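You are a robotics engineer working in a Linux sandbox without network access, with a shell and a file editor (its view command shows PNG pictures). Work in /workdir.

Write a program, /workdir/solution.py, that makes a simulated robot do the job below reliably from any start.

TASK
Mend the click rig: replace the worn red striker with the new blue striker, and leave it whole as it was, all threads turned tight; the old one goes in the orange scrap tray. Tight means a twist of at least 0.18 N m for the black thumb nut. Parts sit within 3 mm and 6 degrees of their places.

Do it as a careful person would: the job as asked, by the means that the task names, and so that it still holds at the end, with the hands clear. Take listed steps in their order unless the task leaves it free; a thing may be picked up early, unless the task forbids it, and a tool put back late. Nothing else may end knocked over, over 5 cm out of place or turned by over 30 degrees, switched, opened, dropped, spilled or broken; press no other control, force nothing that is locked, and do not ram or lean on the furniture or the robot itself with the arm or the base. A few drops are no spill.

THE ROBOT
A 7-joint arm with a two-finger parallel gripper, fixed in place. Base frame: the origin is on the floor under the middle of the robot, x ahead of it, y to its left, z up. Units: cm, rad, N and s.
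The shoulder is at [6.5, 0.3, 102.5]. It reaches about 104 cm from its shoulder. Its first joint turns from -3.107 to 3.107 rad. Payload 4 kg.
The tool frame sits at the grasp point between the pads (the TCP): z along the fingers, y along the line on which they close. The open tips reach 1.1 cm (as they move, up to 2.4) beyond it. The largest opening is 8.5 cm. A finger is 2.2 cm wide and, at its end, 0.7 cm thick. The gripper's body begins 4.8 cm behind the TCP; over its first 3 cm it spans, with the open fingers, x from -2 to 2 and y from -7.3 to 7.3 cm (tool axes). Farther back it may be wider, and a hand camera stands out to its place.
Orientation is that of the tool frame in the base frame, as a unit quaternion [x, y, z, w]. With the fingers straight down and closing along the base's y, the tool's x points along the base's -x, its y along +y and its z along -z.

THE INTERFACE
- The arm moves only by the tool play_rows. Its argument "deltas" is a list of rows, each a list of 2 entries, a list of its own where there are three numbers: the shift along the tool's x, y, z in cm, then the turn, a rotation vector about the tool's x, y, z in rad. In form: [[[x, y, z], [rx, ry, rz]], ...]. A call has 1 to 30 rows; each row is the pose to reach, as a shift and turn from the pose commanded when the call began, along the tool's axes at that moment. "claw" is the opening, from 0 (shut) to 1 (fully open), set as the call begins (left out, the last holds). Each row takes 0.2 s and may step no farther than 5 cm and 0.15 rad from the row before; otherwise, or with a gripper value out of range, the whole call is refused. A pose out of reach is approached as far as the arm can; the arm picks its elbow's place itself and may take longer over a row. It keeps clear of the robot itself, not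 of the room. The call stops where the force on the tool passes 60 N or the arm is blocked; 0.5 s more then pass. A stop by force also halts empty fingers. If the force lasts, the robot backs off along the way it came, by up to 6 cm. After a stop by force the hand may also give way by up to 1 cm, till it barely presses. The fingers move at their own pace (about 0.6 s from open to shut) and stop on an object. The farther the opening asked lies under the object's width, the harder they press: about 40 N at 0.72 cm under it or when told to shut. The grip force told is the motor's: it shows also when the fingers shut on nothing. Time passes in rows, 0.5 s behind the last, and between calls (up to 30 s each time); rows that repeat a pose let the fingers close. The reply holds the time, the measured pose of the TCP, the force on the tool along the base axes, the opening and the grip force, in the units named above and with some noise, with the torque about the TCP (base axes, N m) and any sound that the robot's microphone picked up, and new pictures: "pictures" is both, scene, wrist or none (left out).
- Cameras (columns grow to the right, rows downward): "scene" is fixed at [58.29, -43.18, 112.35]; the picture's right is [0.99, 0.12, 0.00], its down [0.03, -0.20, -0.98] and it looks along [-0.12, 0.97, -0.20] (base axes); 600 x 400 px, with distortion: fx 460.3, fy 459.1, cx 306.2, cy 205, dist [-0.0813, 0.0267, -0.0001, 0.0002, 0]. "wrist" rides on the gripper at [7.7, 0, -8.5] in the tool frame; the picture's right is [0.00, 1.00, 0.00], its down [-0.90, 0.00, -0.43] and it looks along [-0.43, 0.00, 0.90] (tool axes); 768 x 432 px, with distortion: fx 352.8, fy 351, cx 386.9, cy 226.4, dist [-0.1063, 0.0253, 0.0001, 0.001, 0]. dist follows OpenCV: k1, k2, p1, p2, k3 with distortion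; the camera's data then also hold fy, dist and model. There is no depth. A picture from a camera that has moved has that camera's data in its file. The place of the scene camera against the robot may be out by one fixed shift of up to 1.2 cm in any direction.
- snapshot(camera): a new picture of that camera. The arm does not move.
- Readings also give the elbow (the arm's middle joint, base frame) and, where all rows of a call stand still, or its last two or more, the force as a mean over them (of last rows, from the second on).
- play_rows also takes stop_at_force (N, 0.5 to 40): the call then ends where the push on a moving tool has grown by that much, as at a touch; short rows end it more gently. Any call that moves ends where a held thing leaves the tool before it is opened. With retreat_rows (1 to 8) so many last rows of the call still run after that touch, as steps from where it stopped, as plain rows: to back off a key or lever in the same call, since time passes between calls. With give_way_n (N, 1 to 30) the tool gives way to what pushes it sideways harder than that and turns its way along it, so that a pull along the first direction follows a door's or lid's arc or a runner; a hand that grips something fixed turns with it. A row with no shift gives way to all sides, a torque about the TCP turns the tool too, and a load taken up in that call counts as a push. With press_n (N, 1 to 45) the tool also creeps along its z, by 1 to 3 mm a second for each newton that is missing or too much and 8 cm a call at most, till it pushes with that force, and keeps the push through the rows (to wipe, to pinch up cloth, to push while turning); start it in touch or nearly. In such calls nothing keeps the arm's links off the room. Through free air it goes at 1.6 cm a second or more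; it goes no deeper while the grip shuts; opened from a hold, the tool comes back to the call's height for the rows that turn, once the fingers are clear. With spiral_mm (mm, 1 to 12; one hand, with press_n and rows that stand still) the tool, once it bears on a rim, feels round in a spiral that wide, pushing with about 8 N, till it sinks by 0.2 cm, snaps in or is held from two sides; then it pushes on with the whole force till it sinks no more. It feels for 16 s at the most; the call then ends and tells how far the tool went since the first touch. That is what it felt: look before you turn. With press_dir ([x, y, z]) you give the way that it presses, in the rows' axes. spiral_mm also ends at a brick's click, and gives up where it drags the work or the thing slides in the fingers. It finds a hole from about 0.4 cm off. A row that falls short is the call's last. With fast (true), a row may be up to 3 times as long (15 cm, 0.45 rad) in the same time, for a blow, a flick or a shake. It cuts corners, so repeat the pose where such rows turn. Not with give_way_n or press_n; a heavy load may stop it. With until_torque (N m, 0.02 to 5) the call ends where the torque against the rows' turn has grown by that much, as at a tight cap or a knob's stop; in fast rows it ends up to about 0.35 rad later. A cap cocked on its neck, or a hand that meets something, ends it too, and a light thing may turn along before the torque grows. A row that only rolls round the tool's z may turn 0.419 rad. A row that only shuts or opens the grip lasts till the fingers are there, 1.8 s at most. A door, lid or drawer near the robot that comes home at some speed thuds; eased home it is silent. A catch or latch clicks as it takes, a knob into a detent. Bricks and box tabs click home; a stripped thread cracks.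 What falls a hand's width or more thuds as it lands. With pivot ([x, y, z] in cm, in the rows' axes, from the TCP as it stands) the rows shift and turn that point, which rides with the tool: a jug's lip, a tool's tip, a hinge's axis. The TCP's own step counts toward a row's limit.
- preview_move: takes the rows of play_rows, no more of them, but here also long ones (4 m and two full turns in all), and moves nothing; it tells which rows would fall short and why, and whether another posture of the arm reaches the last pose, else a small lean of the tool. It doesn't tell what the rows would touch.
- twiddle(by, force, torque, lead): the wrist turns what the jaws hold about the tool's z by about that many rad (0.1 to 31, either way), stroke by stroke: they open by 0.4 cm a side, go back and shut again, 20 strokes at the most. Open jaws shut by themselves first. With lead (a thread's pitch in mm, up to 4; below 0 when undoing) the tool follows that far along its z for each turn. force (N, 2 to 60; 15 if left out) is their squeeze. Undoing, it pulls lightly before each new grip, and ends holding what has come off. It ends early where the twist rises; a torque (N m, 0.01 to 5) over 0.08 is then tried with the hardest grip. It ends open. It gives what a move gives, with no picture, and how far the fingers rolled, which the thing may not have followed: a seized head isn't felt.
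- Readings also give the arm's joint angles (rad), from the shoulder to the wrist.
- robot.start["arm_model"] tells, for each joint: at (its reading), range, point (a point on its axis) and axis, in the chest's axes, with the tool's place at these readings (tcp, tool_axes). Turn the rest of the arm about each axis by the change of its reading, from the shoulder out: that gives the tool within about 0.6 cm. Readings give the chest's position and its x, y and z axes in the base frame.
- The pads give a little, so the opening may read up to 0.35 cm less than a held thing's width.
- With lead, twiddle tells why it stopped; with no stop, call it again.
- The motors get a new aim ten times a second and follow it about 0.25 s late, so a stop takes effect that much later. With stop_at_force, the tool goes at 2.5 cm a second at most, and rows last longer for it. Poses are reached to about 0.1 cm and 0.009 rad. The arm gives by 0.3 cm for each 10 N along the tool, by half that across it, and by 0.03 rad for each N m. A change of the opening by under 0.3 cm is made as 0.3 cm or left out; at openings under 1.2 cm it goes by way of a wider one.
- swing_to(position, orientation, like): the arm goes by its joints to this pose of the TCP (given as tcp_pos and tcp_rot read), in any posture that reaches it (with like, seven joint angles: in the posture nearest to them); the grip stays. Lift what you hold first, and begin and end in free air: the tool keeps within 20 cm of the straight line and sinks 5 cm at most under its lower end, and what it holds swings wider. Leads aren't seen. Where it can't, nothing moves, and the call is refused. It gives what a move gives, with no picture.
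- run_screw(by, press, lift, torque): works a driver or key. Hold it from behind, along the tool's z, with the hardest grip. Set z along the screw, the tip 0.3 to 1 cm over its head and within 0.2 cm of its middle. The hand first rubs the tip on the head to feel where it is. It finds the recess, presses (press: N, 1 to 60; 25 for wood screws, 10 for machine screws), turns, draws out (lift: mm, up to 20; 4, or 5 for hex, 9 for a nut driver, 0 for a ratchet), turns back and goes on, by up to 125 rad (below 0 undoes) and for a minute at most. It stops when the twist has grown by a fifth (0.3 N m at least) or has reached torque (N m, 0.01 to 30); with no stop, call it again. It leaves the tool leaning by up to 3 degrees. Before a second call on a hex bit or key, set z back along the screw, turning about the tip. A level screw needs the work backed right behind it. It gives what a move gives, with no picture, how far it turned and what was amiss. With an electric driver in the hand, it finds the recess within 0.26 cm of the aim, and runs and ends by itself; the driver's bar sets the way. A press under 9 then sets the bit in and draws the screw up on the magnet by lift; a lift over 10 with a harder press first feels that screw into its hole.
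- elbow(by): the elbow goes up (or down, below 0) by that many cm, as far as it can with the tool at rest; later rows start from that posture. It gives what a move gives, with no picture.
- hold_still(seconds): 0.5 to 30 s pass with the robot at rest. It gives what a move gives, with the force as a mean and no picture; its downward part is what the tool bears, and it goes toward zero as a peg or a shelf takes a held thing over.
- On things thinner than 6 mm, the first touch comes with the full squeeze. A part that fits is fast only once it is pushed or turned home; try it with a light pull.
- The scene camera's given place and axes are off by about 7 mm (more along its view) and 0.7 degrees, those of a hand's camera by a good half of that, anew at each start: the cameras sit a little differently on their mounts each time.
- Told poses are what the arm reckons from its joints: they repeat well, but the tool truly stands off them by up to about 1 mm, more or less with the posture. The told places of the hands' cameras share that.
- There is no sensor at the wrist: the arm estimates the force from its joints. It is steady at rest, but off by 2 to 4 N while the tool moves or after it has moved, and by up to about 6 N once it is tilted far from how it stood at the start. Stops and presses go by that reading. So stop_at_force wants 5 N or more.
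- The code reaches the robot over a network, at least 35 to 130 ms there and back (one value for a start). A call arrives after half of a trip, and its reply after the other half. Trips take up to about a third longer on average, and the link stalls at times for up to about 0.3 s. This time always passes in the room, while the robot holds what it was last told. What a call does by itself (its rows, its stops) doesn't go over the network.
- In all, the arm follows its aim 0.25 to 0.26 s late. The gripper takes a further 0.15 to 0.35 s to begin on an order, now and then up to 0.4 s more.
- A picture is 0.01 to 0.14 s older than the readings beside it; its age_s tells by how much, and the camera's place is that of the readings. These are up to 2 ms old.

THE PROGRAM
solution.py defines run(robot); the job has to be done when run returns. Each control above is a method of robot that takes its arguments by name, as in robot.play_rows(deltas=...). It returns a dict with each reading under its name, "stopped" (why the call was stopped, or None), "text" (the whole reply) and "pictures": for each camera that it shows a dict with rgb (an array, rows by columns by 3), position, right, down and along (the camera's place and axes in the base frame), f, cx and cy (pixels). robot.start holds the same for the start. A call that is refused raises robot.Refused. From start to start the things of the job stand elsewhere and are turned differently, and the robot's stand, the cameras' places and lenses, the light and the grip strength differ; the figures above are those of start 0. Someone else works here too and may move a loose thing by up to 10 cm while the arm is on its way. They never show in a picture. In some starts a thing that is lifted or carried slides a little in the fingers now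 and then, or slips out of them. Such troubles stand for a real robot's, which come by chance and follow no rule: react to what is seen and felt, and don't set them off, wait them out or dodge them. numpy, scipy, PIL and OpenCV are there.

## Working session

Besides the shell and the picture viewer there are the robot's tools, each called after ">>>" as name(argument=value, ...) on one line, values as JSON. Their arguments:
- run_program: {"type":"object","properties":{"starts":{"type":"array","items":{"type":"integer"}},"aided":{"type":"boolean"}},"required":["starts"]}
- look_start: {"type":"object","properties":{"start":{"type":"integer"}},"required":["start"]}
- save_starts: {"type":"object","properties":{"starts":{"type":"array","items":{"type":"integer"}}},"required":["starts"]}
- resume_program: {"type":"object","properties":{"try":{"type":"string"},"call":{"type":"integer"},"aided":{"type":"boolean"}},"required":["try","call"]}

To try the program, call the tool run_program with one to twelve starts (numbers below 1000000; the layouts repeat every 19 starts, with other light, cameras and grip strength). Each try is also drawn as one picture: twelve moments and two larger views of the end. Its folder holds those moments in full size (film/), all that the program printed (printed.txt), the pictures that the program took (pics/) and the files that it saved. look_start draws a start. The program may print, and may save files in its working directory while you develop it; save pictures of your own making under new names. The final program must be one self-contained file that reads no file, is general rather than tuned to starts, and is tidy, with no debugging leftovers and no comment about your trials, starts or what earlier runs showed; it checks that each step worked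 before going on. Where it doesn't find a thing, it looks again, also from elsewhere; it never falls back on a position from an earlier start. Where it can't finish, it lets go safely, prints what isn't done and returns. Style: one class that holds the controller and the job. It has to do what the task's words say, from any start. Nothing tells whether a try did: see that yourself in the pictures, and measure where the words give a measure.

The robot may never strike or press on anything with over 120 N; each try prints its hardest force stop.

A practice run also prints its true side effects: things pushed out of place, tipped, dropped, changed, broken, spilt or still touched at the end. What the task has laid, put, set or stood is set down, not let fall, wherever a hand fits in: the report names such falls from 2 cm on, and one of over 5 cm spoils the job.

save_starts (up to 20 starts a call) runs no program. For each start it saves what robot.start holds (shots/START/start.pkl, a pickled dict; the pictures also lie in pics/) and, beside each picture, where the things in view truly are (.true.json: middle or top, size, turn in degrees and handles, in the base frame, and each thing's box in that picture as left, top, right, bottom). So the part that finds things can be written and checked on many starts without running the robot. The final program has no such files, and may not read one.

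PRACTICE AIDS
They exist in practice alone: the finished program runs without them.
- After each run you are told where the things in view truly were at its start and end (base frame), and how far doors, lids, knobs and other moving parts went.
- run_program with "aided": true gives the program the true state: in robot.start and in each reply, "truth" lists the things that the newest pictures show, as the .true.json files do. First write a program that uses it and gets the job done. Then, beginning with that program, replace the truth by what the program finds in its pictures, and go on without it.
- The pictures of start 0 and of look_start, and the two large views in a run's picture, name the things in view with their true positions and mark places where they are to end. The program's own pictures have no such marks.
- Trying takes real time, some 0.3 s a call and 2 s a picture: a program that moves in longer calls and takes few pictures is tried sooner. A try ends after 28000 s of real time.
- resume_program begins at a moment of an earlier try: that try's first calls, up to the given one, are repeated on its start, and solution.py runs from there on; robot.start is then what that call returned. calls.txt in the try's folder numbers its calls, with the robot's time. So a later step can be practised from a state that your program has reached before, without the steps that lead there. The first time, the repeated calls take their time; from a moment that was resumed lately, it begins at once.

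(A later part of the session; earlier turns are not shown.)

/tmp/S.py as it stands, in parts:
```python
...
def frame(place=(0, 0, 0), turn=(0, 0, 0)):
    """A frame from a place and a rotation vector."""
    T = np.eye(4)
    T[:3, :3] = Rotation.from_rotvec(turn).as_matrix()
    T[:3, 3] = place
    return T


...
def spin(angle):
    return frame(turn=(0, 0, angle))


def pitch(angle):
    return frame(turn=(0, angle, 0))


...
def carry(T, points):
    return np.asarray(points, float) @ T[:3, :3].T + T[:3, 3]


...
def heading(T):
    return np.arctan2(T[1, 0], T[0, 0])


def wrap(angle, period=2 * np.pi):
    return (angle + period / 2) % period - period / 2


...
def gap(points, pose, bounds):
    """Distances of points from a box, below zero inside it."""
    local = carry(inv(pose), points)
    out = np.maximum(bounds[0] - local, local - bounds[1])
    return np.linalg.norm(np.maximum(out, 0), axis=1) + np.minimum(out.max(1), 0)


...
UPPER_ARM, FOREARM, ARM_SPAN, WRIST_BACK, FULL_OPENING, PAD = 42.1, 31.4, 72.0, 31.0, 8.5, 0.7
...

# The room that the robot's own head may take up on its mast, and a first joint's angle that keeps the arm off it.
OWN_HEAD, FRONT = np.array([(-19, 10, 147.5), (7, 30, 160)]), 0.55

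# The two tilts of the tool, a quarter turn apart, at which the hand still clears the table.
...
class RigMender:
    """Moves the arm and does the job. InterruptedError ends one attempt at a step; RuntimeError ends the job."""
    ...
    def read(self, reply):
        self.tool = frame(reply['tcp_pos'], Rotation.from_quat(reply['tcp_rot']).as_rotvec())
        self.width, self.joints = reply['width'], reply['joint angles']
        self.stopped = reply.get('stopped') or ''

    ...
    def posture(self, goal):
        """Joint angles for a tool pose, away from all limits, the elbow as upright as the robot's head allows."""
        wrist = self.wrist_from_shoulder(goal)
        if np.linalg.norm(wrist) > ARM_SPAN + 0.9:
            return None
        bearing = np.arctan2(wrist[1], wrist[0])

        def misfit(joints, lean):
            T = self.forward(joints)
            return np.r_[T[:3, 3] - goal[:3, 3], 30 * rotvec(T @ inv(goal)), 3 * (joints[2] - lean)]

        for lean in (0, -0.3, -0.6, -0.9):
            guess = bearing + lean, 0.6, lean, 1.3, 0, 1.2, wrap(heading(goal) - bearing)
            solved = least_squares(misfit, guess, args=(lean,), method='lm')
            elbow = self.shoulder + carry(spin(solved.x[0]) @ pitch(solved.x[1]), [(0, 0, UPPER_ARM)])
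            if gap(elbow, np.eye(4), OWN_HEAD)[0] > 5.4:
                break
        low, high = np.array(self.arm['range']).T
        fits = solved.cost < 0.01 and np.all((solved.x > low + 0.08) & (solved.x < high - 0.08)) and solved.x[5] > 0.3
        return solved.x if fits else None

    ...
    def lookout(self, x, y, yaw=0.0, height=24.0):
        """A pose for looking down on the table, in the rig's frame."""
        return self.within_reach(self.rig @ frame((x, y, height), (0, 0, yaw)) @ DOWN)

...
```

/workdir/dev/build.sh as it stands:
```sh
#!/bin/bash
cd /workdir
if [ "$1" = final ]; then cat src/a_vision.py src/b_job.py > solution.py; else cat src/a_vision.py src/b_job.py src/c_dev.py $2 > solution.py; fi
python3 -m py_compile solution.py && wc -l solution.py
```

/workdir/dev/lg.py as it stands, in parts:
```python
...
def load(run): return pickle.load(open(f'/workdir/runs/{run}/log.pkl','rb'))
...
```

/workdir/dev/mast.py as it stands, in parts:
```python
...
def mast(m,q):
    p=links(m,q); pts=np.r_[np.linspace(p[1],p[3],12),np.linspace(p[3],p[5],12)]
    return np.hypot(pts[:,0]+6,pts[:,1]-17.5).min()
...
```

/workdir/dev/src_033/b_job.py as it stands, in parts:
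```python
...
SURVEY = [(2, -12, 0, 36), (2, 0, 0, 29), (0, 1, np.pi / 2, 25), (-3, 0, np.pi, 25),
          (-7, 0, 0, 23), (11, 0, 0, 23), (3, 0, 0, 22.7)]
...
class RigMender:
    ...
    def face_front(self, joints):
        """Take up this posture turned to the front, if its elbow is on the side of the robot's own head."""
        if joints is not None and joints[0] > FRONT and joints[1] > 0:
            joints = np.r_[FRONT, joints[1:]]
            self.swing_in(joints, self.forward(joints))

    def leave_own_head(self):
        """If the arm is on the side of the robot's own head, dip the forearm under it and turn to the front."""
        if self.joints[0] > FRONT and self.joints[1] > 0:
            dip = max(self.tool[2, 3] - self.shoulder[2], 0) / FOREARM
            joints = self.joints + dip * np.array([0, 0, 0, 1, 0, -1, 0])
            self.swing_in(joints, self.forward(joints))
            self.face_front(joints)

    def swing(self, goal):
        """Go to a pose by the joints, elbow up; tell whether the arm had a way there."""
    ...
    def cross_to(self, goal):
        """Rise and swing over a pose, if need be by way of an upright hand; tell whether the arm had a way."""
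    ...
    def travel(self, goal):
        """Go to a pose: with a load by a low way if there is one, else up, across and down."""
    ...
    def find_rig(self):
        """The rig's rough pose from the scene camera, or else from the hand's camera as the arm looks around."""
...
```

```bash
cd /workdir && for f in dev/head.py dev/head3.py dev/mast.py dev/pmast2.py src/c_dev.py; do echo "## $f"; cat $f; done; ls runs | tail -15; ls runs/033_start702
```

```text
## dev/head.py
import sys, pickle, glob; sys.path.insert(0,'/tmp')
from S import *
HEAD=np.array([(-5,8,149.3),(5,25,156)])
def links(m,q):
    pts=[]; T=np.eye(4)
    for k in range(6):
        pts.append(carry(m.chest@T,m.arm['point'][k]))
        p=np.array(m.arm['point'][k]); T=T@frame(p,np.array(m.arm['axis'][k])*(q[k]-m.arm['at'][k]))@frame(-p)
    return pts
def clear(m,q):
    p=links(m,q); return gap(np.linspace(p[3],p[5],12),np.eye(4),HEAD).min()
if __name__=='__main__':
  s=pickle.load(open('shots/607/start.pkl','rb')); m=RigMender(SimpleNamespace(start=s))
  print(np.round(links(m,s['joint angles']),1))
  for q in (s['joint angles'],[1.401, 0.155, 0.162, 1.229, -0.017, 1.758, 1.517],[1.395, 0.169, 0.175, 1.222, -0.016, 1.749, 1.414]): print('607',clear(m,q))
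  out=[]
  for d in glob.glob('shots/*'):
    t=pickle.load(open(d+'/start.pkl','rb')); mm=RigMender(SimpleNamespace(start=t)); out.append((round(clear(mm,t['joint angles']),1),d[6:]))
  print(sorted(out)[:22])
  dev=[]
  for f in sorted(glob.glob('runs/*/log.pkl')):
    try: log,_=pickle.load(open(f,'rb'))
    except Exception: continue
    if 'arm_model' not in log[0][2]: continue
    mm=RigMender(SimpleNamespace(start=log[0][2]))
    c=[(round(clear(mm,r['joint angles']),1),k) for k,(n,kw,r) in enumerate(log) if n in('swing_to','play_rows','twiddle')]
    sw=[(k,kw,r) for k,(n,kw,r) in enumerate(log) if n=='swing_to']
    dev+=[np.abs(np.array(kw['like'])-r['joint angles']).max() for k,kw,r in sw if 'like' in kw]
    c0=clear(mm,log[0][2]['joint angles'])
    if c and (min(c)[0]<13 or c0<9):
        k,kw,r=sw[0]
        mid=min(clear(mm,q) for q in np.linspace(log[0][2]['joint angles'],r['joint angles'],20))
        print(f.split('/')[1],'start',round(c0,1),'first swing',round(mid,1),'later',sorted(c)[:2],np.round(log[min(c)[1]][2]['joint angles'][:4],2))
  print(np.percentile(dev,(50,90,99,100)))
## dev/head3.py
import sys, pickle, glob, json, time; sys.path.insert(0,'/tmp')
from S import *
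import importlib.util
sp=importlib.util.spec_from_file_location('O','/workdir/dev/final_023.py'); O=importlib.util.module_from_spec(sp); sp.loader.exec_module(O)
rng=np.random.default_rng(0)
for n,rig in ((18,frame((26.5,59,75.4))),(0,frame((53.4,30.1,75.4),(0,0,-np.pi/4))),(14,frame((54,-11.5,75.4),(0,0,-np.pi/2)))):
    s=pickle.load(open(f'shots/{n}/start.pkl','rb')); m=RigMender(SimpleNamespace(start=s)); o=O.RigMender(SimpleNamespace(start=s)); m.rig=rig
    lost=gained=same=none=0; diff=[]; t1=t2=0
    for _ in range(500):
        P=rig@frame((rng.uniform(-30,28),rng.uniform(-22,8),rng.choice([2,10,23,24,29])),(0,0,rng.uniform(-np.pi,np.pi)))@DOWN@pitch(rng.choice([0,0,0,0.4,CAMERA_UP,CAMERA_DOWN]))
        t=time.time(); a=m.posture(P); t1+=time.time()-t; t=time.time(); b=o.posture(P); t2+=time.time()-t
        if a is None and b is None: none+=1
        elif a is None: lost+=1; print('  lost',b.round(2))
        elif b is None: gained+=1
        elif np.abs(a-b).max()<0.01: same+=1
        else: diff.append((b[:3].round(2).tolist(),a[:3].round(2).tolist()))
    print(n,'same',same,'none',none,'lost',lost,'gained',gained,'diff',len(diff),diff[:8],round(t1,1),round(t2,1))
## dev/mast.py
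import sys, pickle, glob; sys.path.insert(0,'/tmp'); sys.path.insert(0,'/workdir/dev')
from S import *
from head import links
def mast(m,q):
    p=links(m,q); pts=np.r_[np.linspace(p[1],p[3],12),np.linspace(p[3],p[5],12)]
    return np.hypot(pts[:,0]+6,pts[:,1]-17.5).min()
if __name__=='__main__':
  s=pickle.load(open('shots/607/start.pkl','rb')); m=RigMender(SimpleNamespace(start=s)); m.rig=frame((26.5,59,75.4))
  for n,q in (('1068 refused',[1.71,0.17,-0.06,1.74,0.01,1.23,1.38]),('1049 refused',[1.64,0.53,-0.76,1.35,0.36,1.39,0.8]),('1120 refused',[1.27,0.28,-0.87,1.7,0.21,1.26,1.03]),('1044 ok',[1.66,0.155,0,1.752,0,1.23,1.47])): print(n,round(mast(m,q),1))
  q=m.posture(m.over(frame((-6.1,47.4,78))@DOWN)); print('702',q.round(2),mast(m,q))
  out=[]
  for f in sorted(glob.glob('runs/*/log.pkl')):
    try: log,_=pickle.load(open(f,'rb'))
    except Exception: continue
    if 'arm_model' not in log[0][2]: continue
    mm=RigMender(SimpleNamespace(start=log[0][2]))
    c=[(round(float(mast(mm,r['joint angles'])),1),n,np.round(r['joint angles'][:3],2).tolist()) for k,(n,kw,r) in enumerate(log) if n in('swing_to','play_rows','twiddle') and r['joint angles'][0]>1.2]
    if c: out.append((min(c),f.split('/')[1]))
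  for o in sorted(out)[:10]: print(o)
## dev/pmast2.py

class Watch:
    def __init__(s, robot): s._r, s.start, s.Refused, s.n = robot, robot.start, robot.Refused, 0
    def __getattr__(s, name):
        def call(**kw):
            s.n += 1
            try: r = getattr(s._r, name)(**kw)
            except s.Refused as e:
                print(s.n, 'refused', name, np.round(kw.get('like', []), 2), str(e)[:60]); raise
            bad = [l for l in r['text'].split('\n') if 'leant' in l]
            if bad or r.get('stopped'): print(s.n, name, bad, r.get('stopped'), r['joint angles'])
            return r
        return call

def run(robot):
    m = RigMender(Watch(robot))
    try:
        m.leave_own_head(); print(m.joints, m.tool[:3,3])
        m.find_rig()
        m.face_front(m.posture(m.lookout(*SURVEY[0])))
        ok = [m.swing(m.lookout(*p)) for p in SURVEY[:2]]
        for x, y, h in ((-24, -17, 29), (-8, -17, 29), (-24, 6, 29), (-24, -17, 29), (8, -17, 29), (-13, -18.5, 24)):
            ok.append(m.cross_to(m.lookout(x, y, height=h)))
        for x, y in ((-15, -18.5), (-24, -18.5)):
            m.travel(m.lookout(x, y, height=8))
        ok.append(m.cross_to(m.lookout(0, -10, height=28)))
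        print('ok', ''.join(str(int(k)) for k in ok))
    except InterruptedError as e:
        print('interrupted', e)
## src/c_dev.py


import pickle, time, traceback
np.set_printoptions(precision=2, suppress=True, linewidth=200)
TRACE = open('trace.txt', 'w')
def T(*a): print(*a, file=TRACE, flush=True)
class Spy:
    def __init__(s, robot):
        s._r = robot; s.start = robot.start; s.Refused = robot.Refused; s.log = [('start', {}, robot.start)]; s.m = None; s.states = []; s.truth = robot.start.get('truth', [])
    def __getattr__(s, name):
        def call(**kw):
            try: r = getattr(s._r, name)(**kw)
            except s.Refused as e:
                T(f'!!! refused {name}: {str(e)[:150]}'); raise
            if name == 'preview_move':
                s.log.append((name, kw, {**s.log[-1][2], **r})); T(f'[{len(s.log) - 1}] preview {len(kw["deltas"])} {r["text"][:170]}'); return r
            s.log.append((name, kw, r)); n = len(s.log) - 1; m = s.m
            if name == 'snapshot':
                s.truth = r.get('truth', []); T(f'[{n}] snap {kw["camera"]}'); return r
            if m.rig is not None:
                tool = inv(m.rig) @ frame(r['tcp_pos'], Rotation.from_quat(r['tcp_rot']).as_rotvec())
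                opts = ' '.join(f'{k}={v:.2f}' for k, v in kw.items() if isinstance(v, (int, float)))
                more = [l for l in r['text'].split('\n') if l.split(':')[0] not in ('time', 'tcp_pos', 'tcp_rot', 'force', 'mean force', 'torque', 'width', 'finger_force', 'elbow', 'chest position', 'chest axes', 'joint angles', 'strokes', "joints allow a turn about the tool's z of")]
                more = ' | '.join(more).replace(": the force on the tool changed by as much as was asked; the commanded pose now lies on the row's line, as far along as the tool got", ' TOUCH')
                T(f"[{n}] {name[:5]} t={r['time']} {tool[:3, 3]} y{np.degrees(heading(tool)):.1f} w={r['width']} Fz={r['force'][2]} {opts} {more[:260]}")
            return r
        return call
def truth_near(spy, pose, part):
    mid = carry(pose, (0, 0, {'black': 0.78}.get(part.colour, part.bounds[1][2] / 2)))
    c = [(np.linalg.norm(np.array(t['centre']) - mid), k) for k, t in enumerate(spy.truth) if 'centre' in t and part.name.split()[-1] in t['name']]
    if not c: return ''
    t = spy.truth[min(c)[1]]
    return f"err {spy.m.rig[:3, :3].T @ (mid - t['centre'])} tilt {t.get('tilt')}"
_fit = fit
def fit(views, *a, **k):
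    f = _fit(views, *a, **k); T(f'      fit m{f.match:.2f} n{f.count}'); return f
def instrument(spy, m):
    def wrap_(name, after=None):
        f = getattr(m, name)
        def g(*a):
            if after is None: T(f'--- {name} {getattr(a[0], "name", "") if a else ""}')
            try: r = f(*a)
            except InterruptedError as e:
                if after is None: T(f'!!! {name}: {e}')
                raise
            if after: after(r, *a)
            return r
        setattr(m, name, g)
    for n in ('find', 'pick', 'park', 'seat', 'confirm', 'regroup', 'release'): wrap_(n)
    loc = lambda P: f'{(inv(m.rig) @ P)[:3, 3]} y{np.degrees(heading(inv(m.rig) @ P)):.1f}'
    wrap_('sight', lambda r, v, p, *a: T(f'    sight {p.name}', None if r is None else resting(p, r)[0].kind + ' ' + loc(resting(p, r)[1]) + f' up{r[2, 2]:.3f} ' + truth_near(spy, r, p)))
    wrap_('on_seat', lambda r, v, p, *a: T(f'    on_seat {p.name}', None if r is None else loc(r) + ' ' + truth_near(spy, r, p)))
    def sg(r):
        d = lambda G: f'{G[:3, 3]} p{np.degrees(np.arctan2(-G[0, 2], -G[2, 2])):.1f}'
        T('    grip', r, d(m.grip), truth_near(spy, m.tool @ m.grip, m.held))
    wrap_('see_grip', sg)
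    at_ = m.attempt
    def attempt(step, *a):
        k = len(spy.states); T(f'=== step {k} {step.__name__} {a[0].name if a else ""} call {len(spy.log) - 1}')
        spy.states.append((len(spy.log) - 1, pickle.dumps({k: v for k, v in vars(m).items() if k != 'robot' and not callable(v)})))
        return at_(step, *a)
    m.attempt = attempt
    def sv(r):
        T('RIG', np.round(m.rig[:3, 3], 3).tolist(), np.degrees(heading(m.rig)).round(3), 'mount', m.mount[:3, 3], rotvec(m.mount) * 1000)
        spy.cal = (m.rig, m.mount)
    wrap_('survey', sv)
AFTER = lambda m: None
_Mender, _run = RigMender, run
def run(robot):
    global RigMender
    spy = Spy(robot); spy.cal = None
    def make(r):
        spy.m = _Mender(r); instrument(spy, spy.m); return spy.m
    RigMender = make
    try: _run(spy); AFTER(spy.m)
    except Exception:
        T(traceback.format_exc()); raise
    finally:
        pickle.dump((spy.log, spy.cal), open('log.pkl', 'wb')); pickle.dump(spy.states, open('states.pkl', 'wb'))
032_start1107
032_start1120
032_start607
033_start700
033_start701
033_start702
033_start703
033_start704
033_start705
033_start706
033_start707
033_start708
033_start709
033_start710
033_start711
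calls.txt
film
film.png
pics
printed.txt
solution.py
```

```bash
cd /workdir && cp solution.py /tmp/S.py && python3 dev/mast.py; cat runs/033_start702/printed.txt; tail -30 runs/033_start702/calls.txt | cut -c1-260; ls shots | tr '\n' ' '
```

```text
1068 refused 9.0
1049 refused 10.1
1120 refused 8.7
1044 ok 10.8
702 [ 1.82  0.48  0.    1.44  0.    1.22 -1.82] 7.918500355680067
((6.2, 'play_rows', [1.9, 1.08, -0.35]), '022_start517')
((6.2, 'play_rows', [1.91, 1.03, 0.59]), '022_start523')
((6.3, 'play_rows', [1.9, 1.08, -0.35]), '022_start531')
((6.8, 'play_rows', [1.87, 1.06, 0.6]), '022_start513')
((7.0, 'play_rows', [1.86, 1.08, 0.5]), '022_start525')
((10.5, 'swing_to', [1.68, 0.81, -0.01]), '013_start195')
((10.5, 'swing_to', [1.68, 0.81, -0.01]), '020_start423')
((10.5, 'swing_to', [1.68, 0.81, -0.0]), '020_start422')
((10.6, 'play_rows', [1.68, 0.75, 0.06]), '016_start313')
((10.6, 'swing_to', [1.68, 0.81, -0.03]), '013_start208')
trying again: the arm has no way to a pose
trying again: the arm has no way to a pose
trying again: the arm has no way to a pose
trying again: the arm has no way to a pose
trying again: the arm has no way to a pose
trying again: the arm has no way to a pose
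stopped: the same step went wrong again and again. Not done: tighten the left thumb nut; tighten the right thumb nut
295 870.7 s play_rows
296 872.3 s play_rows
297 873.5 s swing_to
298 876.3 s swing_to
299 877.7 s play_rows
300 878.8 s hold_still
301 878.9 s snapshot
302 880.4 s play_rows
303 883.4 s swing_to
304 884.3 s play_rows
305 885.9 s play_rows
306 887.0 s swing_to
307 889.9 s swing_to
308 891.3 s play_rows
309 892.4 s hold_still
310 892.5 s snapshot
311 894.0 s play_rows
312 897.0 s swing_to
313 897.9 s play_rows
314 899.5 s play_rows
315 900.6 s swing_to
316 903.5 s swing_to
317 904.9 s play_rows
318 906.0 s hold_still
319 906.1 s snapshot
320 907.6 s play_rows
321 910.6 s swing_to
322 911.5 s play_rows
323 913.1 s play_rows
324 914.0 s swing_to
0 1 10 100 1006 101 1011 1012 102 1025 103 1030 1031 104 1044 1049 105 1050 106 1063 1068 1069 107 108 1082 1087 1088 109 11 110 1101 1106 1107 111 112 1120 1125 113 114 115 116 117 118 119 12 120 121 122 123 124 125 126 127 128 129 13 130 131 132 133 134 135 136 137 138 139 14 15 16 17 18 2 3 4 5 6 607 7 8 9 
```

```bash
cd /workdir && python3 - <<'E'
import pickle,glob,numpy as np
for d in sorted(glob.glob('shots/*'),key=lambda d:int(d[6:]))[:40]:
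    s=pickle.load(open(d+'/start.pkl','rb'))
    print(d,s['chest position'],np.round(s['pictures']['scene']['position'],1),np.round(s['arm_model']['point'][1],1))
E
```

```text
shots/0 [-0.0, -0.01, 102.46] [ 58.3 -43.2 112.4] [6.5 0.3 0. ]
shots/1 [-0.01, 0.01, 102.48] [  1.2 -76.5 115.9] [ 6.3 -0.5  0. ]
shots/2 [-0.02, -0.01, 102.47] [-35.4  25.4 116.9] [ 6.5 -0.   0. ]
shots/3 [0.01, -0.01, 102.47] [ 11.5 -73.7 121.5] [6.5 0.2 0. ]
shots/4 [-0.01, 0.0, 102.48] [ 70.2 -12.1 131.8] [ 6.2 -0.5  0. ]
shots/5 [-0.02, 0.01, 102.48] [ 92.   27.8 113.8] [ 6.5 -0.   0. ]
shots/6 [0.0, -0.01, 102.49] [-25.7  32.1 120.7] [ 6.5 -0.1  0. ]
shots/7 [0.0, -0.0, 102.49] [ 32.2 -37.4 122.4] [ 6.3 -0.5  0. ]
shots/8 [0.0, -0.01, 102.48] [ 58.  -45.  134.2] [ 6.5 -0.   0. ]
shots/9 [0.01, -0.01, 102.49] [ 49.8 -43.3 126.1] [ 6.2 -0.5  0. ]
shots/10 [-0.0, -0.01, 102.48] [-42.6  35.1 114.6] [6.5 0.  0. ]
shots/11 [-0.0, -0.0, 102.48] [ 63.5 -51.  114.9] [ 6.1 -0.5  0. ]
shots/12 [-0.01, -0.0, 102.48] [-58.3  51.6 143.9] [ 6.5 -0.1  0. ]
shots/13 [0.01, 0.01, 102.49] [-28.3  39.3 117.2] [ 6.4 -0.3  0. ]
shots/14 [0.0, -0.01, 102.47] [  0.4  44.6 119.3] [ 5.8 -0.5  0. ]
shots/15 [0.01, 0.0, 102.47] [ 60.4 -41.7 112.6] [6.5 0.3 0. ]
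shots/16 [-0.01, 0.0, 102.47] [-39.5 -76.6 113.3] [ 6.1 -0.5  0. ]
shots/17 [-0.01, -0.01, 102.47] [ 46.6 -55.  125. ] [6.5 0.2 0. ]
shots/18 [-0.01, -0.01, 102.49] [ 89.8  16.  111.4] [6.5 0.  0. ]
shots/100 [0.0, 0.01, 102.49] [ 84.9  10.6 122.4] [ 6.5 -0.2  0. ]
shots/101 [0.0, -0.0, 102.47] [ 91.8 -71.4 120.9] [ 6.5 -0.3  0. ]
shots/102 [0.01, -0.01, 102.48] [ 36.4 -40.  116.6] [ 6.5 -0.3  0. ]
shots/103 [-0.01, 0.0, 102.48] [ 40.7 -48.9 129.9] [ 6.  -0.5  0. ]
shots/104 [0.01, -0.0, 102.49] [ 68.9 -49.1 114.2] [ 6.  -0.5  0. ]
shots/105 [-0.01, 0.01, 102.47] [-26.6  28.4 115. ] [ 6.3 -0.5  0. ]
shots/106 [-0.01, 0.01, 102.49] [ 44.1 -46.9 118.7] [6.5 0.2 0. ]
shots/107 [0.01, 0.01, 102.48] [-25.3  24.  121.4] [ 6.3 -0.4  0. ]
shots/108 [-0.0, 0.0, 102.48] [-60.2  28.6 139.6] [ 5.6 -0.3  0. ]
shots/109 [0.01, 0.01, 102.48] [ 12.8 -79.  118.1] [6.5 0.2 0. ]
shots/110 [-0.0, 0.0, 102.48] [ 38.2 -43.8 124.8] [ 6.5 -0.1  0. ]
shots/111 [-0.01, -0.03, 102.47] [-44.5 -60.9 112.3] [ 5.6 -0.3  0. ]
shots/112 [-0.01, 0.01, 102.47] [ 53.2 -51.  110.3] [ 6.1 -0.5  0. ]
shots/113 [-0.0, -0.02, 102.5] [ 81.5   7.2 119.4] [ 6.5 -0.   0. ]
shots/114 [-0.01, -0.0, 102.47] [ 56.  -43.6 116. ] [6.5 0.3 0. ]
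shots/115 [-0.02, 0.01, 102.47] [-15.1 -65.4 113.6] [ 5.5 -0.3  0. ]
shots/116 [-0.0, -0.0, 102.49] [-23.2  23.4 130.2] [ 6.1 -0.5  0. ]
shots/117 [0.0, -0.01, 102.47] [  5.  -68.7 112.3] [ 5.7 -0.4  0. ]
shots/118 [0.02, 0.0, 102.49] [ 92.1 -31.9 117. ] [ 6.5 -0.1  0. ]
shots/119 [0.01, -0.0, 102.48] [-33.6  10.3 128.1] [ 6.5 -0.1  0. ]
shots/120 [0.01, 0.01, 102.51] [-32.2  45.8 125.5] [ 6.5 -0.   0. ]
```

```bash
cd /workdir && cat > dev/mast2.py <<'E'
import sys, pickle, glob; sys.path.insert(0,'/tmp'); sys.path.insert(0,'/workdir/dev')
from S import *
from mast import mast
for d in ('022_start517','022_start523','022_start513'):
    log,cal=pickle.load(open(f'runs/{d}/log.pkl','rb')); mm=RigMender(SimpleNamespace(start=log[0][2]))
    print(d, 'rig', np.round(cal[0][:3,3],1), round(heading(cal[0]),2), open(f'runs/{d}/printed.txt').read()[-300:])
    for k,(n,kw,r) in enumerate(log):
        if n in('swing_to','play_rows','twiddle') and r['joint angles'][0]>1.2 and mast(mm,r['joint angles'])<10:
            print(k,n,round(mast(mm,r['joint angles']),1),r['joint angles'],r['tcp_pos'],r['elbow'],r['force'],r.get('stopped'), [l for l in r['text'].split('\n') if 'lean' in l])
E
python3 dev/mast2.py
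```

```text
022_start517 rig [26.5 59.  75. ] -0.0 trying again: the buffer is no longer where it was seen
trying again: the right thumb nut slipped out of the fingers
the rig is mended and the worn striker lies in the tray

160 play_rows 6.4 [1.895, 1.033, -0.365, 1.651, 1.676, 1.269, -2.562] [-1.14, 61.56, 82.56] [-5.01, 34.3, 124.21] [1.6, -2.6, -0.4] None []
161 play_rows 6.4 [1.895, 1.033, -0.365, 1.651, 1.676, 1.269, -2.56] [-1.13, 61.56, 82.61] [-4.9, 34.29, 124.18] [1.6, -2.5, -0.2] None []
163 play_rows 6.2 [1.904, 1.084, -0.351, 1.641, 1.7, 1.264, -2.604] [-1.17, 61.54, 80.09] [-5.62, 35.22, 122.4] [0.3, -1.3, 0.4] None []
164 play_rows 6.5 [1.89, 1.127, -0.375, 1.628, 1.735, 1.293, -2.627] [-1.13, 61.58, 78.56] [-5.4, 36.19, 120.7] [0.8, -1.8, 3.7] None []
165 play_rows 6.6 [1.887, 1.129, -0.377, 1.628, 1.733, 1.286, -2.627] [-1.15, 61.58, 78.32] [-5.18, 36.18, 120.7] [0.1, -0.5, 0.0] None []
166 play_rows 6.9 [1.873, 1.026, -0.403, 1.649, 1.682, 1.293, -2.545] [-1.17, 61.59, 83.33] [-4.11, 34.41, 124.51] [-0.2, -1.9, -1.0] None []
167 play_rows 7.8 [1.829, 0.759, -0.476, 1.611, 1.515, 1.323, -2.238] [-1.11, 61.57, 97.75] [-0.7, 27.9, 133.22] [1.1, -1.0, -0.4] None []
022_start523 rig [46.3 44.2 75. ] -0.78 the rig is mended and the worn striker lies in the tray

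164 play_rows 6.2 [1.906, 1.03, 0.593, 1.806, 1.634, 0.466, -2.782] [32.38, 57.75, 82.55] [-5.29, 34.5, 123.8] [0.9, 1.0, -1.2] None []
165 play_rows 6.2 [1.906, 1.03, 0.593, 1.806, 1.632, 0.466, -2.78] [32.39, 57.75, 82.57] [-5.29, 34.4, 123.9] [0.9, 0.7, -1.2] None []
167 play_rows 6.4 [1.895, 1.084, 0.576, 1.794, 1.679, 0.476, -2.862] [32.4, 57.78, 80.08] [-5.29, 35.58, 121.81] [0.4, 3.0, -1.2] None []
168 play_rows 6.5 [1.888, 1.121, 0.564, 1.785, 1.709, 0.49, -2.915] [32.46, 57.77, 78.58] [-5.32, 36.31, 120.48] [0.6, 1.0, -1.7] stopped in row 10: the force on the tool changed by as much as was asked; the commanded pose now lies on the row's line, as far along as the tool got []
169 play_rows 6.5 [1.89, 1.121, 0.564, 1.785, 1.709, 0.492, -2.915] [32.44, 57.76, 78.55] [-5.32, 36.31, 120.48] [0.4, 1.1, -2.3] None []
170 play_rows 6.5 [1.892, 1.002, 0.569, 1.81, 1.628, 0.494, -2.754] [32.38, 57.71, 83.49] [-4.6, 34.02, 124.8] [0.5, 0.0, -3.7] None []
171 play_rows 7.1 [1.864, 0.682, 0.52, 1.77, 1.309, 0.595, -2.182] [32.39, 57.78, 97.66] [-1.21, 25.81, 134.92] [2.3, 0.3, -1.2] None []
022_start513 rig [53.4 30.  75.1] -0.79 trying again: the clamp bar slipped out of the fingers
the rig is mended and the worn striker lies in the tray

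182 play_rows 6.9 [1.869, 1.08, 0.599, 1.621, 0.878, 0.717, -2.299] [35.64, 51.42, 82.61] [-4.4, 35.8, 122.0] [3.0, -3.9, -2.1] None []
183 play_rows 6.9 [1.869, 1.079, 0.599, 1.621, 0.878, 0.717, -2.299] [35.63, 51.41, 82.64] [-4.29, 35.82, 122.0] [3.0, -3.9, -1.7] None []
185 play_rows 7.0 [1.866, 1.134, 0.595, 1.604, 0.873, 0.702, -2.325] [35.66, 51.45, 80.14] [-4.5, 36.82, 119.91] [0.5, -3.1, -0.9] None []
186 play_rows 7.0 [1.871, 1.173, 0.599, 1.595, 0.869, 0.693, -2.351] [35.66, 51.45, 78.64] [-4.91, 37.41, 118.49] [1.4, -2.8, -0.3] stopped in row 9: the force on the tool changed by as much as was asked; the commanded pose now lies on the row's line, as far along as the tool got []
187 play_rows 7.0 [1.871, 1.173, 0.599, 1.595, 0.869, 0.693, -2.351] [35.67, 51.45, 78.64] [-4.91, 37.41, 118.49] [1.6, -2.8, -0.7] None []
188 play_rows 6.8 [1.873, 1.065, 0.602, 1.616, 0.867, 0.735, -2.271] [35.64, 51.44, 83.65] [-4.41, 35.48, 122.61] [0.8, -3.8, -3.2] None []
189 play_rows 7.1 [1.866, 0.778, 0.593, 1.583, 0.843, 0.911, -2.0] [35.62, 51.4, 97.81] [-2.11, 28.69, 132.21] [1.1, -2.2, -2.2] None []
```

```bash
cd /workdir && python3 - <<'E'
p='src/b_job.py'; s=open(p).read()
old='''# The room that the robot's own head may take up on its mast, and a first joint's angle that keeps the arm off it.
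OWN_HEAD, FRONT = np.array([(-19, 10, 147.5), (7, 30, 160)]), 0.55
'''
new='''# The robot's own mast, the room that its head may take up, and a first joint's angle that keeps the arm off both.
OWN_MAST, OWN_HEAD, FRONT = np.array([(-6, 17.5, 0), (-6, 17.5, 150)]), np.array([(-19, 10, 147.5), (7, 30, 160)]), 0.55
'''
assert old in s; s=s.replace(old,new)
old='''        """Joint angles for a tool pose, away from all limits, the elbow as upright as the robot's head allows."""'''
new='''        """Joint angles for a tool pose, away from all limits, the elbow as upright as the robot's own body allows."""'''
assert old in s; s=s.replace(old,new)
old='''        for lean in (0, -0.3, -0.6, -0.9):
            guess = bearing + lean, 0.6, lean, 1.3, 0, 1.2, wrap(heading(goal) - bearing)
            solved = least_squares(misfit, guess, args=(lean,), method='lm')
            elbow = self.shoulder + carry(spin(solved.x[0]) @ pitch(solved.x[1]), [(0, 0, UPPER_ARM)])
            if gap(elbow, np.eye(4), OWN_HEAD)[0] > 5.4:
                break
'''
new='''        for lean in (0, -0.3, -0.6, -0.9, -1.2):
            guess = bearing + lean, 0.6, lean, 1.3, 0, 1.2, wrap(heading(goal) - bearing)
            solved = least_squares(misfit, guess, args=(lean,), method='lm')
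            elbow = carry(spin(solved.x[0]) @ pitch(solved.x[1]), (0, 0, UPPER_ARM))
            links = self.shoulder + np.r_[np.linspace(elbow, 0, 12), np.linspace(elbow, wrist, 12)]
            if gap(links, np.eye(4), OWN_HEAD)[0] > 5.4 and gap(links, np.eye(4), OWN_MAST).min() > 11:
                break
'''
assert old in s; s=s.replace(old,new)
open(p,'w').write(s)
E
dev/build.sh final && cp solution.py /tmp/S.py && awk 'length>120' solution.py
cat > dev/mast3.py <<'E'
import sys, pickle; sys.path.insert(0,'/tmp'); sys.path.insert(0,'/workdir/dev')
from S import *
from mast import mast
import importlib.util
sp=importlib.util.spec_from_file_location('O','/workdir/dev/final_033.py'); O=importlib.util.module_from_spec(sp); sp.loader.exec_module(O)
s=pickle.load(open('shots/18/start.pkl','rb')); m=RigMender(SimpleNamespace(start=s)); o=O.RigMender(SimpleNamespace(start=s)); m.rig=o.rig=frame((26.5,59,75.0))
def f(q): return 'None' if q is None else f'{q[:4].round(2)} m{mast(m,q):.1f}'
for x,y in [(-24,-11.5)]+[(-24+10*np.cos(a),-11.5+10*np.sin(a)) for a in np.arange(0,6.2,np.pi/4)]+[(-28,2),(-38,2),(-35,-5),(-35,9)]:
    for h in (2,17,24,29):
        P=m.lookout(x,y,height=h); print(f'{x:.0f},{y:.0f},{h}',f(o.posture(P)),'->',f(m.posture(P)))
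E
python3 dev/mast3.py
```

```text
1356 solution.py
-24,-12,2 [ 1.64  0.75 -0.    1.75] m11.3 -> [ 1.64  0.75 -0.    1.75] m11.3
-24,-12,17 [1.64 0.51 0.   1.6 ] m11.3 -> [1.64 0.51 0.   1.6 ] m11.3
-24,-12,24 [1.64 0.44 0.   1.47] m11.3 -> [1.64 0.44 0.   1.47] m11.3
-24,-12,29 [1.64 0.41 0.   1.36] m11.3 -> [1.64 0.41 0.   1.36] m11.3
-14,-12,2 [ 1.43  0.76 -0.    1.73] m14.8 -> [ 1.43  0.76 -0.    1.73] m14.8
-14,-12,17 [1.43 0.52 0.   1.59] m14.8 -> [1.43 0.52 0.   1.59] m14.8
-14,-12,24 [1.43 0.45 0.   1.46] m14.9 -> [1.43 0.45 0.   1.46] m14.9
-14,-12,29 [1.43 0.42 0.   1.34] m14.8 -> [1.43 0.42 0.   1.34] m14.8
-17,-4,2 [1.5  0.87 0.   1.47] m13.7 -> [1.5  0.87 0.   1.47] m13.7
-17,-4,17 [1.5  0.66 0.   1.32] m13.7 -> [1.5  0.66 0.   1.32] m13.7
-17,-4,24 [1.5  0.61 0.   1.19] m13.7 -> [1.5  0.61 0.   1.19] m13.7
-17,-4,29 [1.5  0.59 0.   1.06] m13.7 -> [1.5  0.59 0.   1.06] m13.7
-24,-2,2 [1.63 0.92 0.   1.35] m11.5 -> [1.63 0.92 0.   1.35] m11.5
-24,-2,17 [1.63 0.73 0.   1.19] m11.5 -> [1.63 0.73 0.   1.19] m11.5
-24,-2,24 [1.63 0.68 0.   1.05] m11.5 -> [1.63 0.68 0.   1.05] m11.5
-24,-2,29 [1.63 0.67 0.   0.91] m11.5 -> [1.63 0.67 0.   0.91] m11.5
-31,-4,2 [1.76 0.88 0.   1.43] m9.1 -> [ 1.59  0.91 -0.3   1.43] m12.1
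-31,-4,17 [1.76 0.68 0.   1.28] m9.0 -> [ 1.6   0.71 -0.3   1.28] m12.0
-31,-4,24 [1.76 0.63 0.   1.15] m9.1 -> [ 1.61  0.65 -0.3   1.14] m11.9
-31,-4,29 [1.76 0.61 0.   1.02] m9.0 -> [ 1.62  0.63 -0.3   1.01] m11.7
-34,-11,2 [1.84 0.78 0.   1.68] m7.5 -> [ 1.48  0.88 -0.6   1.66] m14.1
-34,-11,17 [1.84 0.55 0.   1.53] m7.3 -> [ 1.48  0.63 -0.6   1.52] m14.1
-34,-11,24 [1.84 0.48 0.   1.41] m7.4 -> [ 1.49  0.56 -0.6   1.39] m14.0
-34,-11,29 [1.84 0.45 0.   1.29] m7.4 -> [ 1.5   0.52 -0.6   1.27] m13.8
-31,-19,2 [1.82 0.68 0.   1.95] m7.8 -> [ 1.62  0.7  -0.3   1.94] m11.8
-31,-19,17 [ 1.82  0.4  -0.    1.8 ] m7.7 -> [ 1.4   0.47 -0.6   1.78] m13.7
-31,-19,24 [ 1.39  0.38 -0.6   1.65] m12.2 -> [ 1.39  0.38 -0.6   1.65] m12.2
-31,-19,29 [ 1.39  0.33 -0.6   1.54] m11.5 -> [ 1.39  0.33 -0.6   1.54] m11.5
-24,-22,2 [ 1.66  0.63 -0.    2.09] m10.9 -> [ 1.44  0.66 -0.3   2.08] m14.7
-24,-22,17 [ 1.43  0.34 -0.3   1.92] m13.1 -> [ 1.43  0.34 -0.3   1.92] m13.1
-24,-22,24 [ 1.19  0.28 -0.6   1.78] m14.0 -> [ 1.19  0.28 -0.6   1.78] m14.0
-24,-22,29 [ 0.97  0.29 -0.9   1.66] m15.0 -> [ 0.97  0.29 -0.9   1.66] m15.0
-17,-19,2 [1.48 0.66 0.   1.99] m14.1 -> [1.48 0.66 0.   1.99] m14.1
-17,-19,17 [1.48 0.37 0.   1.84] m14.1 -> [1.48 0.37 0.   1.84] m14.1
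-17,-19,24 [ 1.25  0.31 -0.3   1.7 ] m16.3 -> [ 1.25  0.31 -0.3   1.7 ] m16.3
-17,-19,29 [ 1.03  0.3  -0.6   1.58] m18.0 -> [ 1.03  0.3  -0.6   1.58] m18.0
-28,2,2 [1.69 1.   0.   1.16] m10.4 -> [ 1.55  1.02 -0.3   1.15] m12.9
-28,2,17 [1.69 0.83 0.   1.  ] m10.4 -> [ 1.57  0.85 -0.3   0.99] m12.6
-28,2,24 [1.69 0.8  0.   0.84] m10.4 -> [ 1.58  0.82 -0.3   0.83] m12.4
-28,2,29 [1.69 0.8  0.   0.67] m10.4 -> [ 1.6   0.82 -0.3   0.66] m12.1
-38,2,2 [1.85 1.04 0.   1.06] m7.3 -> [ 1.61  1.12 -0.6   1.04] m12.0
-38,2,17 [1.85 0.89 0.   0.88] m7.3 -> [ 1.64  0.96 -0.6   0.86] m11.4
-38,2,24 [1.85 0.86 0.   0.7 ] m7.3 -> [ 1.61  0.98 -0.9   0.68] m12.0
-38,2,29 [1.85 0.88 0.   0.5 ] m7.3 -> [ 1.65  1.03 -1.2   0.47] m11.4
-35,-5,2 [1.83 0.89 0.   1.42] m7.7 -> [ 1.52  0.98 -0.6   1.4 ] m13.6
-35,-5,17 [1.83 0.69 0.   1.27] m7.6 -> [ 1.53  0.77 -0.6   1.25] m13.4
-35,-5,24 [1.83 0.64 0.   1.13] m7.7 -> [ 1.55  0.71 -0.6   1.12] m13.0
-35,-5,29 [1.83 0.62 0.   1.  ] m7.6 -> [ 1.57  0.69 -0.6   0.99] m12.7
-35,9,2 [1.78 1.22 0.   0.65] m8.8 -> [ 1.63  1.28 -0.6   0.63] m11.5
-35,9,17 [1.78 1.1  0.   0.43] m8.7 -> [ 1.64  1.18 -0.9   0.41] m11.3
-35,9,24 [1.78 1.   0.   0.43] m8.7 -> [ 1.64  1.08 -0.9   0.41] m11.5
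-35,9,29 [1.78 0.92 0.   0.43] m8.8 -> [ 1.63  1.   -0.9   0.41] m11.6
```

```bash
cd /workdir && sed 's#final_023#final_033#' dev/head3.py > dev/head4.py && python3 dev/head4.py 2>&1 | cut -c1-400
cat > dev/pmast3.py <<'E'


class Watch:
    def __init__(s, robot): s._r, s.start, s.Refused, s.n = robot, robot.start, robot.Refused, 0
    def __getattr__(s, name):
        def call(**kw):
            s.n += 1
            try: r = getattr(s._r, name)(**kw)
            except s.Refused as e:
                print(s.n, 'refused', name, np.round(kw.get('like', []), 2), str(e)[:60]); raise
            bad = [l for l in r['text'].split('\n') if 'leant' in l]
            if bad or r.get('stopped'): print(s.n, name, bad, r.get('stopped'), r['joint angles'])
            return r
        return call

def run(robot):
    m = RigMender(Watch(robot))
    try:
        m.leave_own_head()
        m.find_rig()
        m.face_front(m.posture(m.lookout(*SURVEY[0])))
        ok = [m.swing(m.lookout(*p)) for p in SURVEY[:2]]
        for x, y in ((-34, -11.5), (-31, -4), (-31, -19), (-24, -22), (-38, 2), (-35, -5), (-28, 2)):
            ok.append(m.cross_to(m.lookout(x + 2, y)))
            m.travel(m.lookout(x, y, height=9))
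            print((x, y), np.round(m.joints, 2))
            ok.append(m.cross_to(m.lookout(0, -10, height=28)))
        print('ok', ''.join(str(int(k)) for k in ok))
    except InterruptedError as e:
        print('interrupted', e)
E
cp solution.py dev/final_034.py; cat src/a_vision.py src/b_job.py dev/pmast3.py > solution.py
```

```text
  lost [ 2.03  0.98  0.    1.34  0.6   1.55 -2.59]
  lost [ 1.85 -0.    0.    2.3   1.52  0.43 -1.88]
  lost [ 1.79  0.95  0.    0.92  0.73  1.81 -2.19]
  lost [ 1.93  1.1   0.    1.37  0.43  1.49 -2.81]
  lost [ 1.74  0.42  0.    1.33 -0.    1.39 -2.94]
  lost [ 1.73  0.97  0.    0.57  0.2   1.94 -2.6 ]
18 same 302 none 153 lost 6 gained 1 diff 38 [([1.67, 0.35, -0.3], [1.47, 0.4, -0.6]), ([1.67, 0.83, 0.0], [1.52, 0.86, -0.3]), ([1.89, 1.52, 0.0], [1.79, 1.62, -1.2]), ([1.66, 1.01, 0.0], [1.53, 1.03, -0.3]), ([2.11, 0.55, 0.0], [1.56, 0.74, -0.9]), ([1.85, 0.63, 0.0], [1.55, 0.71, -0.6]), ([2.14, 0.51, -0.0], [1.37, 0.93, -1.2]), ([1.74, 0.69, 0.0], [1.56, 0.72, -0.3])] 5.5 4.3
0 same 406 none 94 lost 0 gained 0 diff 0 [] 4.8 4.8
14 same 395 none 105 lost 0 gained 0 diff 0 [] 5.2 5.1
```

>>> run_program(starts=[18,4], aided=true)

```text
start 18: the program ran to its end; ended at 96 s after 40 calls; force stops 0; side effects: none; picture: runs/034_start18/film.png
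truly, at the start (base frame, cm): new blue striker middle [48.5, 63.0, 79.0], turned 0.0 degrees; blue striker middle [28.1, 59.0, 82.4], turned 0.0 degrees; orange buffer middle [24.9, 59.0, 85.5], turned 0.0 degrees; orange buffer middle [28.1, 59.0, 85.5], turned 0.0 degrees; white coil block middle [26.5, 59.0, 87.7], turned 0.0 degrees; yellow clamp bar middle [26.5, 59.0, 89.3], turned 0.0 degrees; black thumb nut middle [17.7, 59.0, 90.4], turned 0.0 degrees; black thumb nut middle [35.3, 59.0, 90.4], turned 0.0 degrees; worn red striker middle [24.9, 59.0, 82.4], turned 0.0 degrees; orange scrap tray top [0.5, 63.0, 75.4], turned 0.0 degrees
truly, at the end (base frame, cm): new blue striker middle [48.5, 63.0, 79.0], turned 0.0 degrees; blue striker middle [28.1, 59.0, 82.4], turned 0.0 degrees; orange buffer middle [24.9, 59.0, 85.5], turned 0.0 degrees; orange buffer middle [28.1, 59.0, 85.5], turned 0.0 degrees; white coil block middle [26.5, 59.0, 87.7], turned 0.0 degrees; yellow clamp bar middle [26.5, 59.0, 89.3], turned 0.0 degrees; black thumb nut middle [17.7, 59.0, 90.4], turned 0.0 degrees; black thumb nut middle [35.3, 59.0, 90.4], turned 0.0 degrees; worn red striker middle [24.9, 59.0, 82.4], turned 0.0 degrees; orange scrap tray top [0.5, 63.0, 75.4], turned 0.0 degrees; right mouse button middle [24.7, 60.7, 78.9], turned to -0.0 degrees (shut 0.0, open 1.0); left mouse button middle [28.3, 60.7, 78.9], turned to -0.0 degrees (shut 0.0, open 1.0); finished mouse middle [26.5, 63.3, 78.1], turned 0.0 degrees; white palm cover middle [26.5, 67.2, 78.6], turned 0.0 degrees; orange scrap tray middle [0.5, 63.0, 76.2], turned 0.0 degrees
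truly, parts that move: right mouse button turns from 0 (shut) to 1 (open) degrees: -0 at the start, -0 to -0 on the way, -0 at the end; left mouse button turns from 0 (shut) to 1 (open) degrees: -0 at the start, -0 to -0 on the way, -0 at the end
(-34, -11.5) [ 1.55  0.71 -0.53  1.66  0.44  0.9  -2.25]
(-31, -4) [ 1.64  0.78 -0.26  1.42  0.22  0.97 -1.95]
(-31, -19) [ 1.36  0.63 -0.74  1.94  0.58  0.8  -2.41]
(-24, -22) [ 1.21  0.53 -0.67  2.08  0.51  0.7  -2.22]
(-38, 2) [ 1.57  1.06 -0.79  1.04  0.7   1.29 -2.26]
(-35, -5) [ 1.59  0.82 -0.5   1.41  0.42  1.02 -2.17]
(-28, 2) [ 1.59  0.89 -0.27  1.17  0.23  1.11 -1.86]
ok 1111111111111111

start 4: the program ran to its end; ended at 94 s after 38 calls; force stops 0; side effects: none; picture: runs/034_start4/film.png
truly, at the start (base frame, cm): new blue striker middle [48.5, 63.0, 79.0], turned 0.0 degrees; blue striker middle [28.1, 59.0, 82.4], turned 0.0 degrees; orange buffer middle [24.9, 59.0, 85.5], turned 0.0 degrees; orange buffer middle [28.1, 59.0, 85.5], turned 0.0 degrees; white coil block middle [26.5, 59.0, 87.7], turned 0.0 degrees; yellow clamp bar middle [26.5, 59.0, 89.3], turned 0.0 degrees; black thumb nut middle [17.7, 59.0, 90.4], turned 0.0 degrees; black thumb nut middle [35.3, 59.0, 90.4], turned 0.0 degrees; worn red striker middle [24.9, 59.0, 82.4], turned 0.0 degrees; orange scrap tray top [0.5, 63.0, 75.4], turned 0.0 degrees
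truly, at the end (base frame, cm): new blue striker middle [48.5, 63.0, 79.0], turned 0.0 degrees; blue striker middle [28.1, 59.0, 82.4], turned 0.0 degrees; orange buffer middle [24.9, 59.0, 85.5], turned 0.0 degrees; orange buffer middle [28.1, 59.0, 85.5], turned 0.0 degrees; white coil block middle [26.5, 59.0, 87.7], turned 0.0 degrees; yellow clamp bar middle [26.5, 59.0, 89.3], turned 0.0 degrees; black thumb nut middle [17.7, 59.0, 90.4], turned 0.0 degrees; black thumb nut middle [35.3, 59.0, 90.4], turned 0.0 degrees; worn red striker middle [24.9, 59.0, 82.4], turned 0.0 degrees; orange scrap tray top [0.5, 63.0, 75.4], turned 0.0 degrees; right mouse button middle [24.7, 60.7, 78.9], turned to -0.0 degrees (shut 0.0, open 1.0); left mouse button middle [28.3, 60.7, 78.9], turned to -0.0 degrees (shut 0.0, open 1.0); finished mouse middle [26.5, 63.3, 78.1], turned 0.0 degrees; white palm cover middle [26.5, 67.2, 78.6], turned 0.0 degrees; orange scrap tray middle [0.5, 63.0, 76.2], turned 0.0 degrees; leaflet middle [16.3, 89.4, 88.3], turned -13.0 degrees
truly, parts that move: yellow speed button slides from 0 (shut) to 1 (open) mm: -0 at the start, -0 to -0 on the way, -0 at the end; left mouse button turns from 0 (shut) to 1 (open) degrees: -0 at the start, -0 to -0 on the way, -0 at the end; right mouse button turns from 0 (shut) to 1 (open) degrees: -0 at the start, -0 to -0 on the way, -0 at the end
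(-34, -11.5) [ 1.59  0.74 -0.49  1.57  0.41  0.94 -2.22]
(-31, -4) [ 1.52  0.87 -0.51  1.31  0.44  1.07 -2.11]
(-31, -19) [ 1.55  0.6  -0.46  1.86  0.36  0.78 -2.22]
(-24, -22) [ 1.37  0.52 -0.46  2.01  0.35  0.69 -2.07]
(-38, 2) [ 1.54  1.2  -1.09  0.9   0.98  1.46 -2.33]
(-35, -5) [ 1.6   0.87 -0.5   1.3   0.44  1.08 -2.17]
(-28, 2) [ 1.62  0.94 -0.24  1.05  0.21  1.17 -1.85]
ok 1111111111111111
```

```bash
cd /workdir && dev/build.sh final && cmp solution.py dev/final_034.py && cp -r src dev/src_035 && md5sum solution.py
```

```text
1356 solution.py
5c72c833feb0c0c2744d362ff1fac06f  solution.py
```

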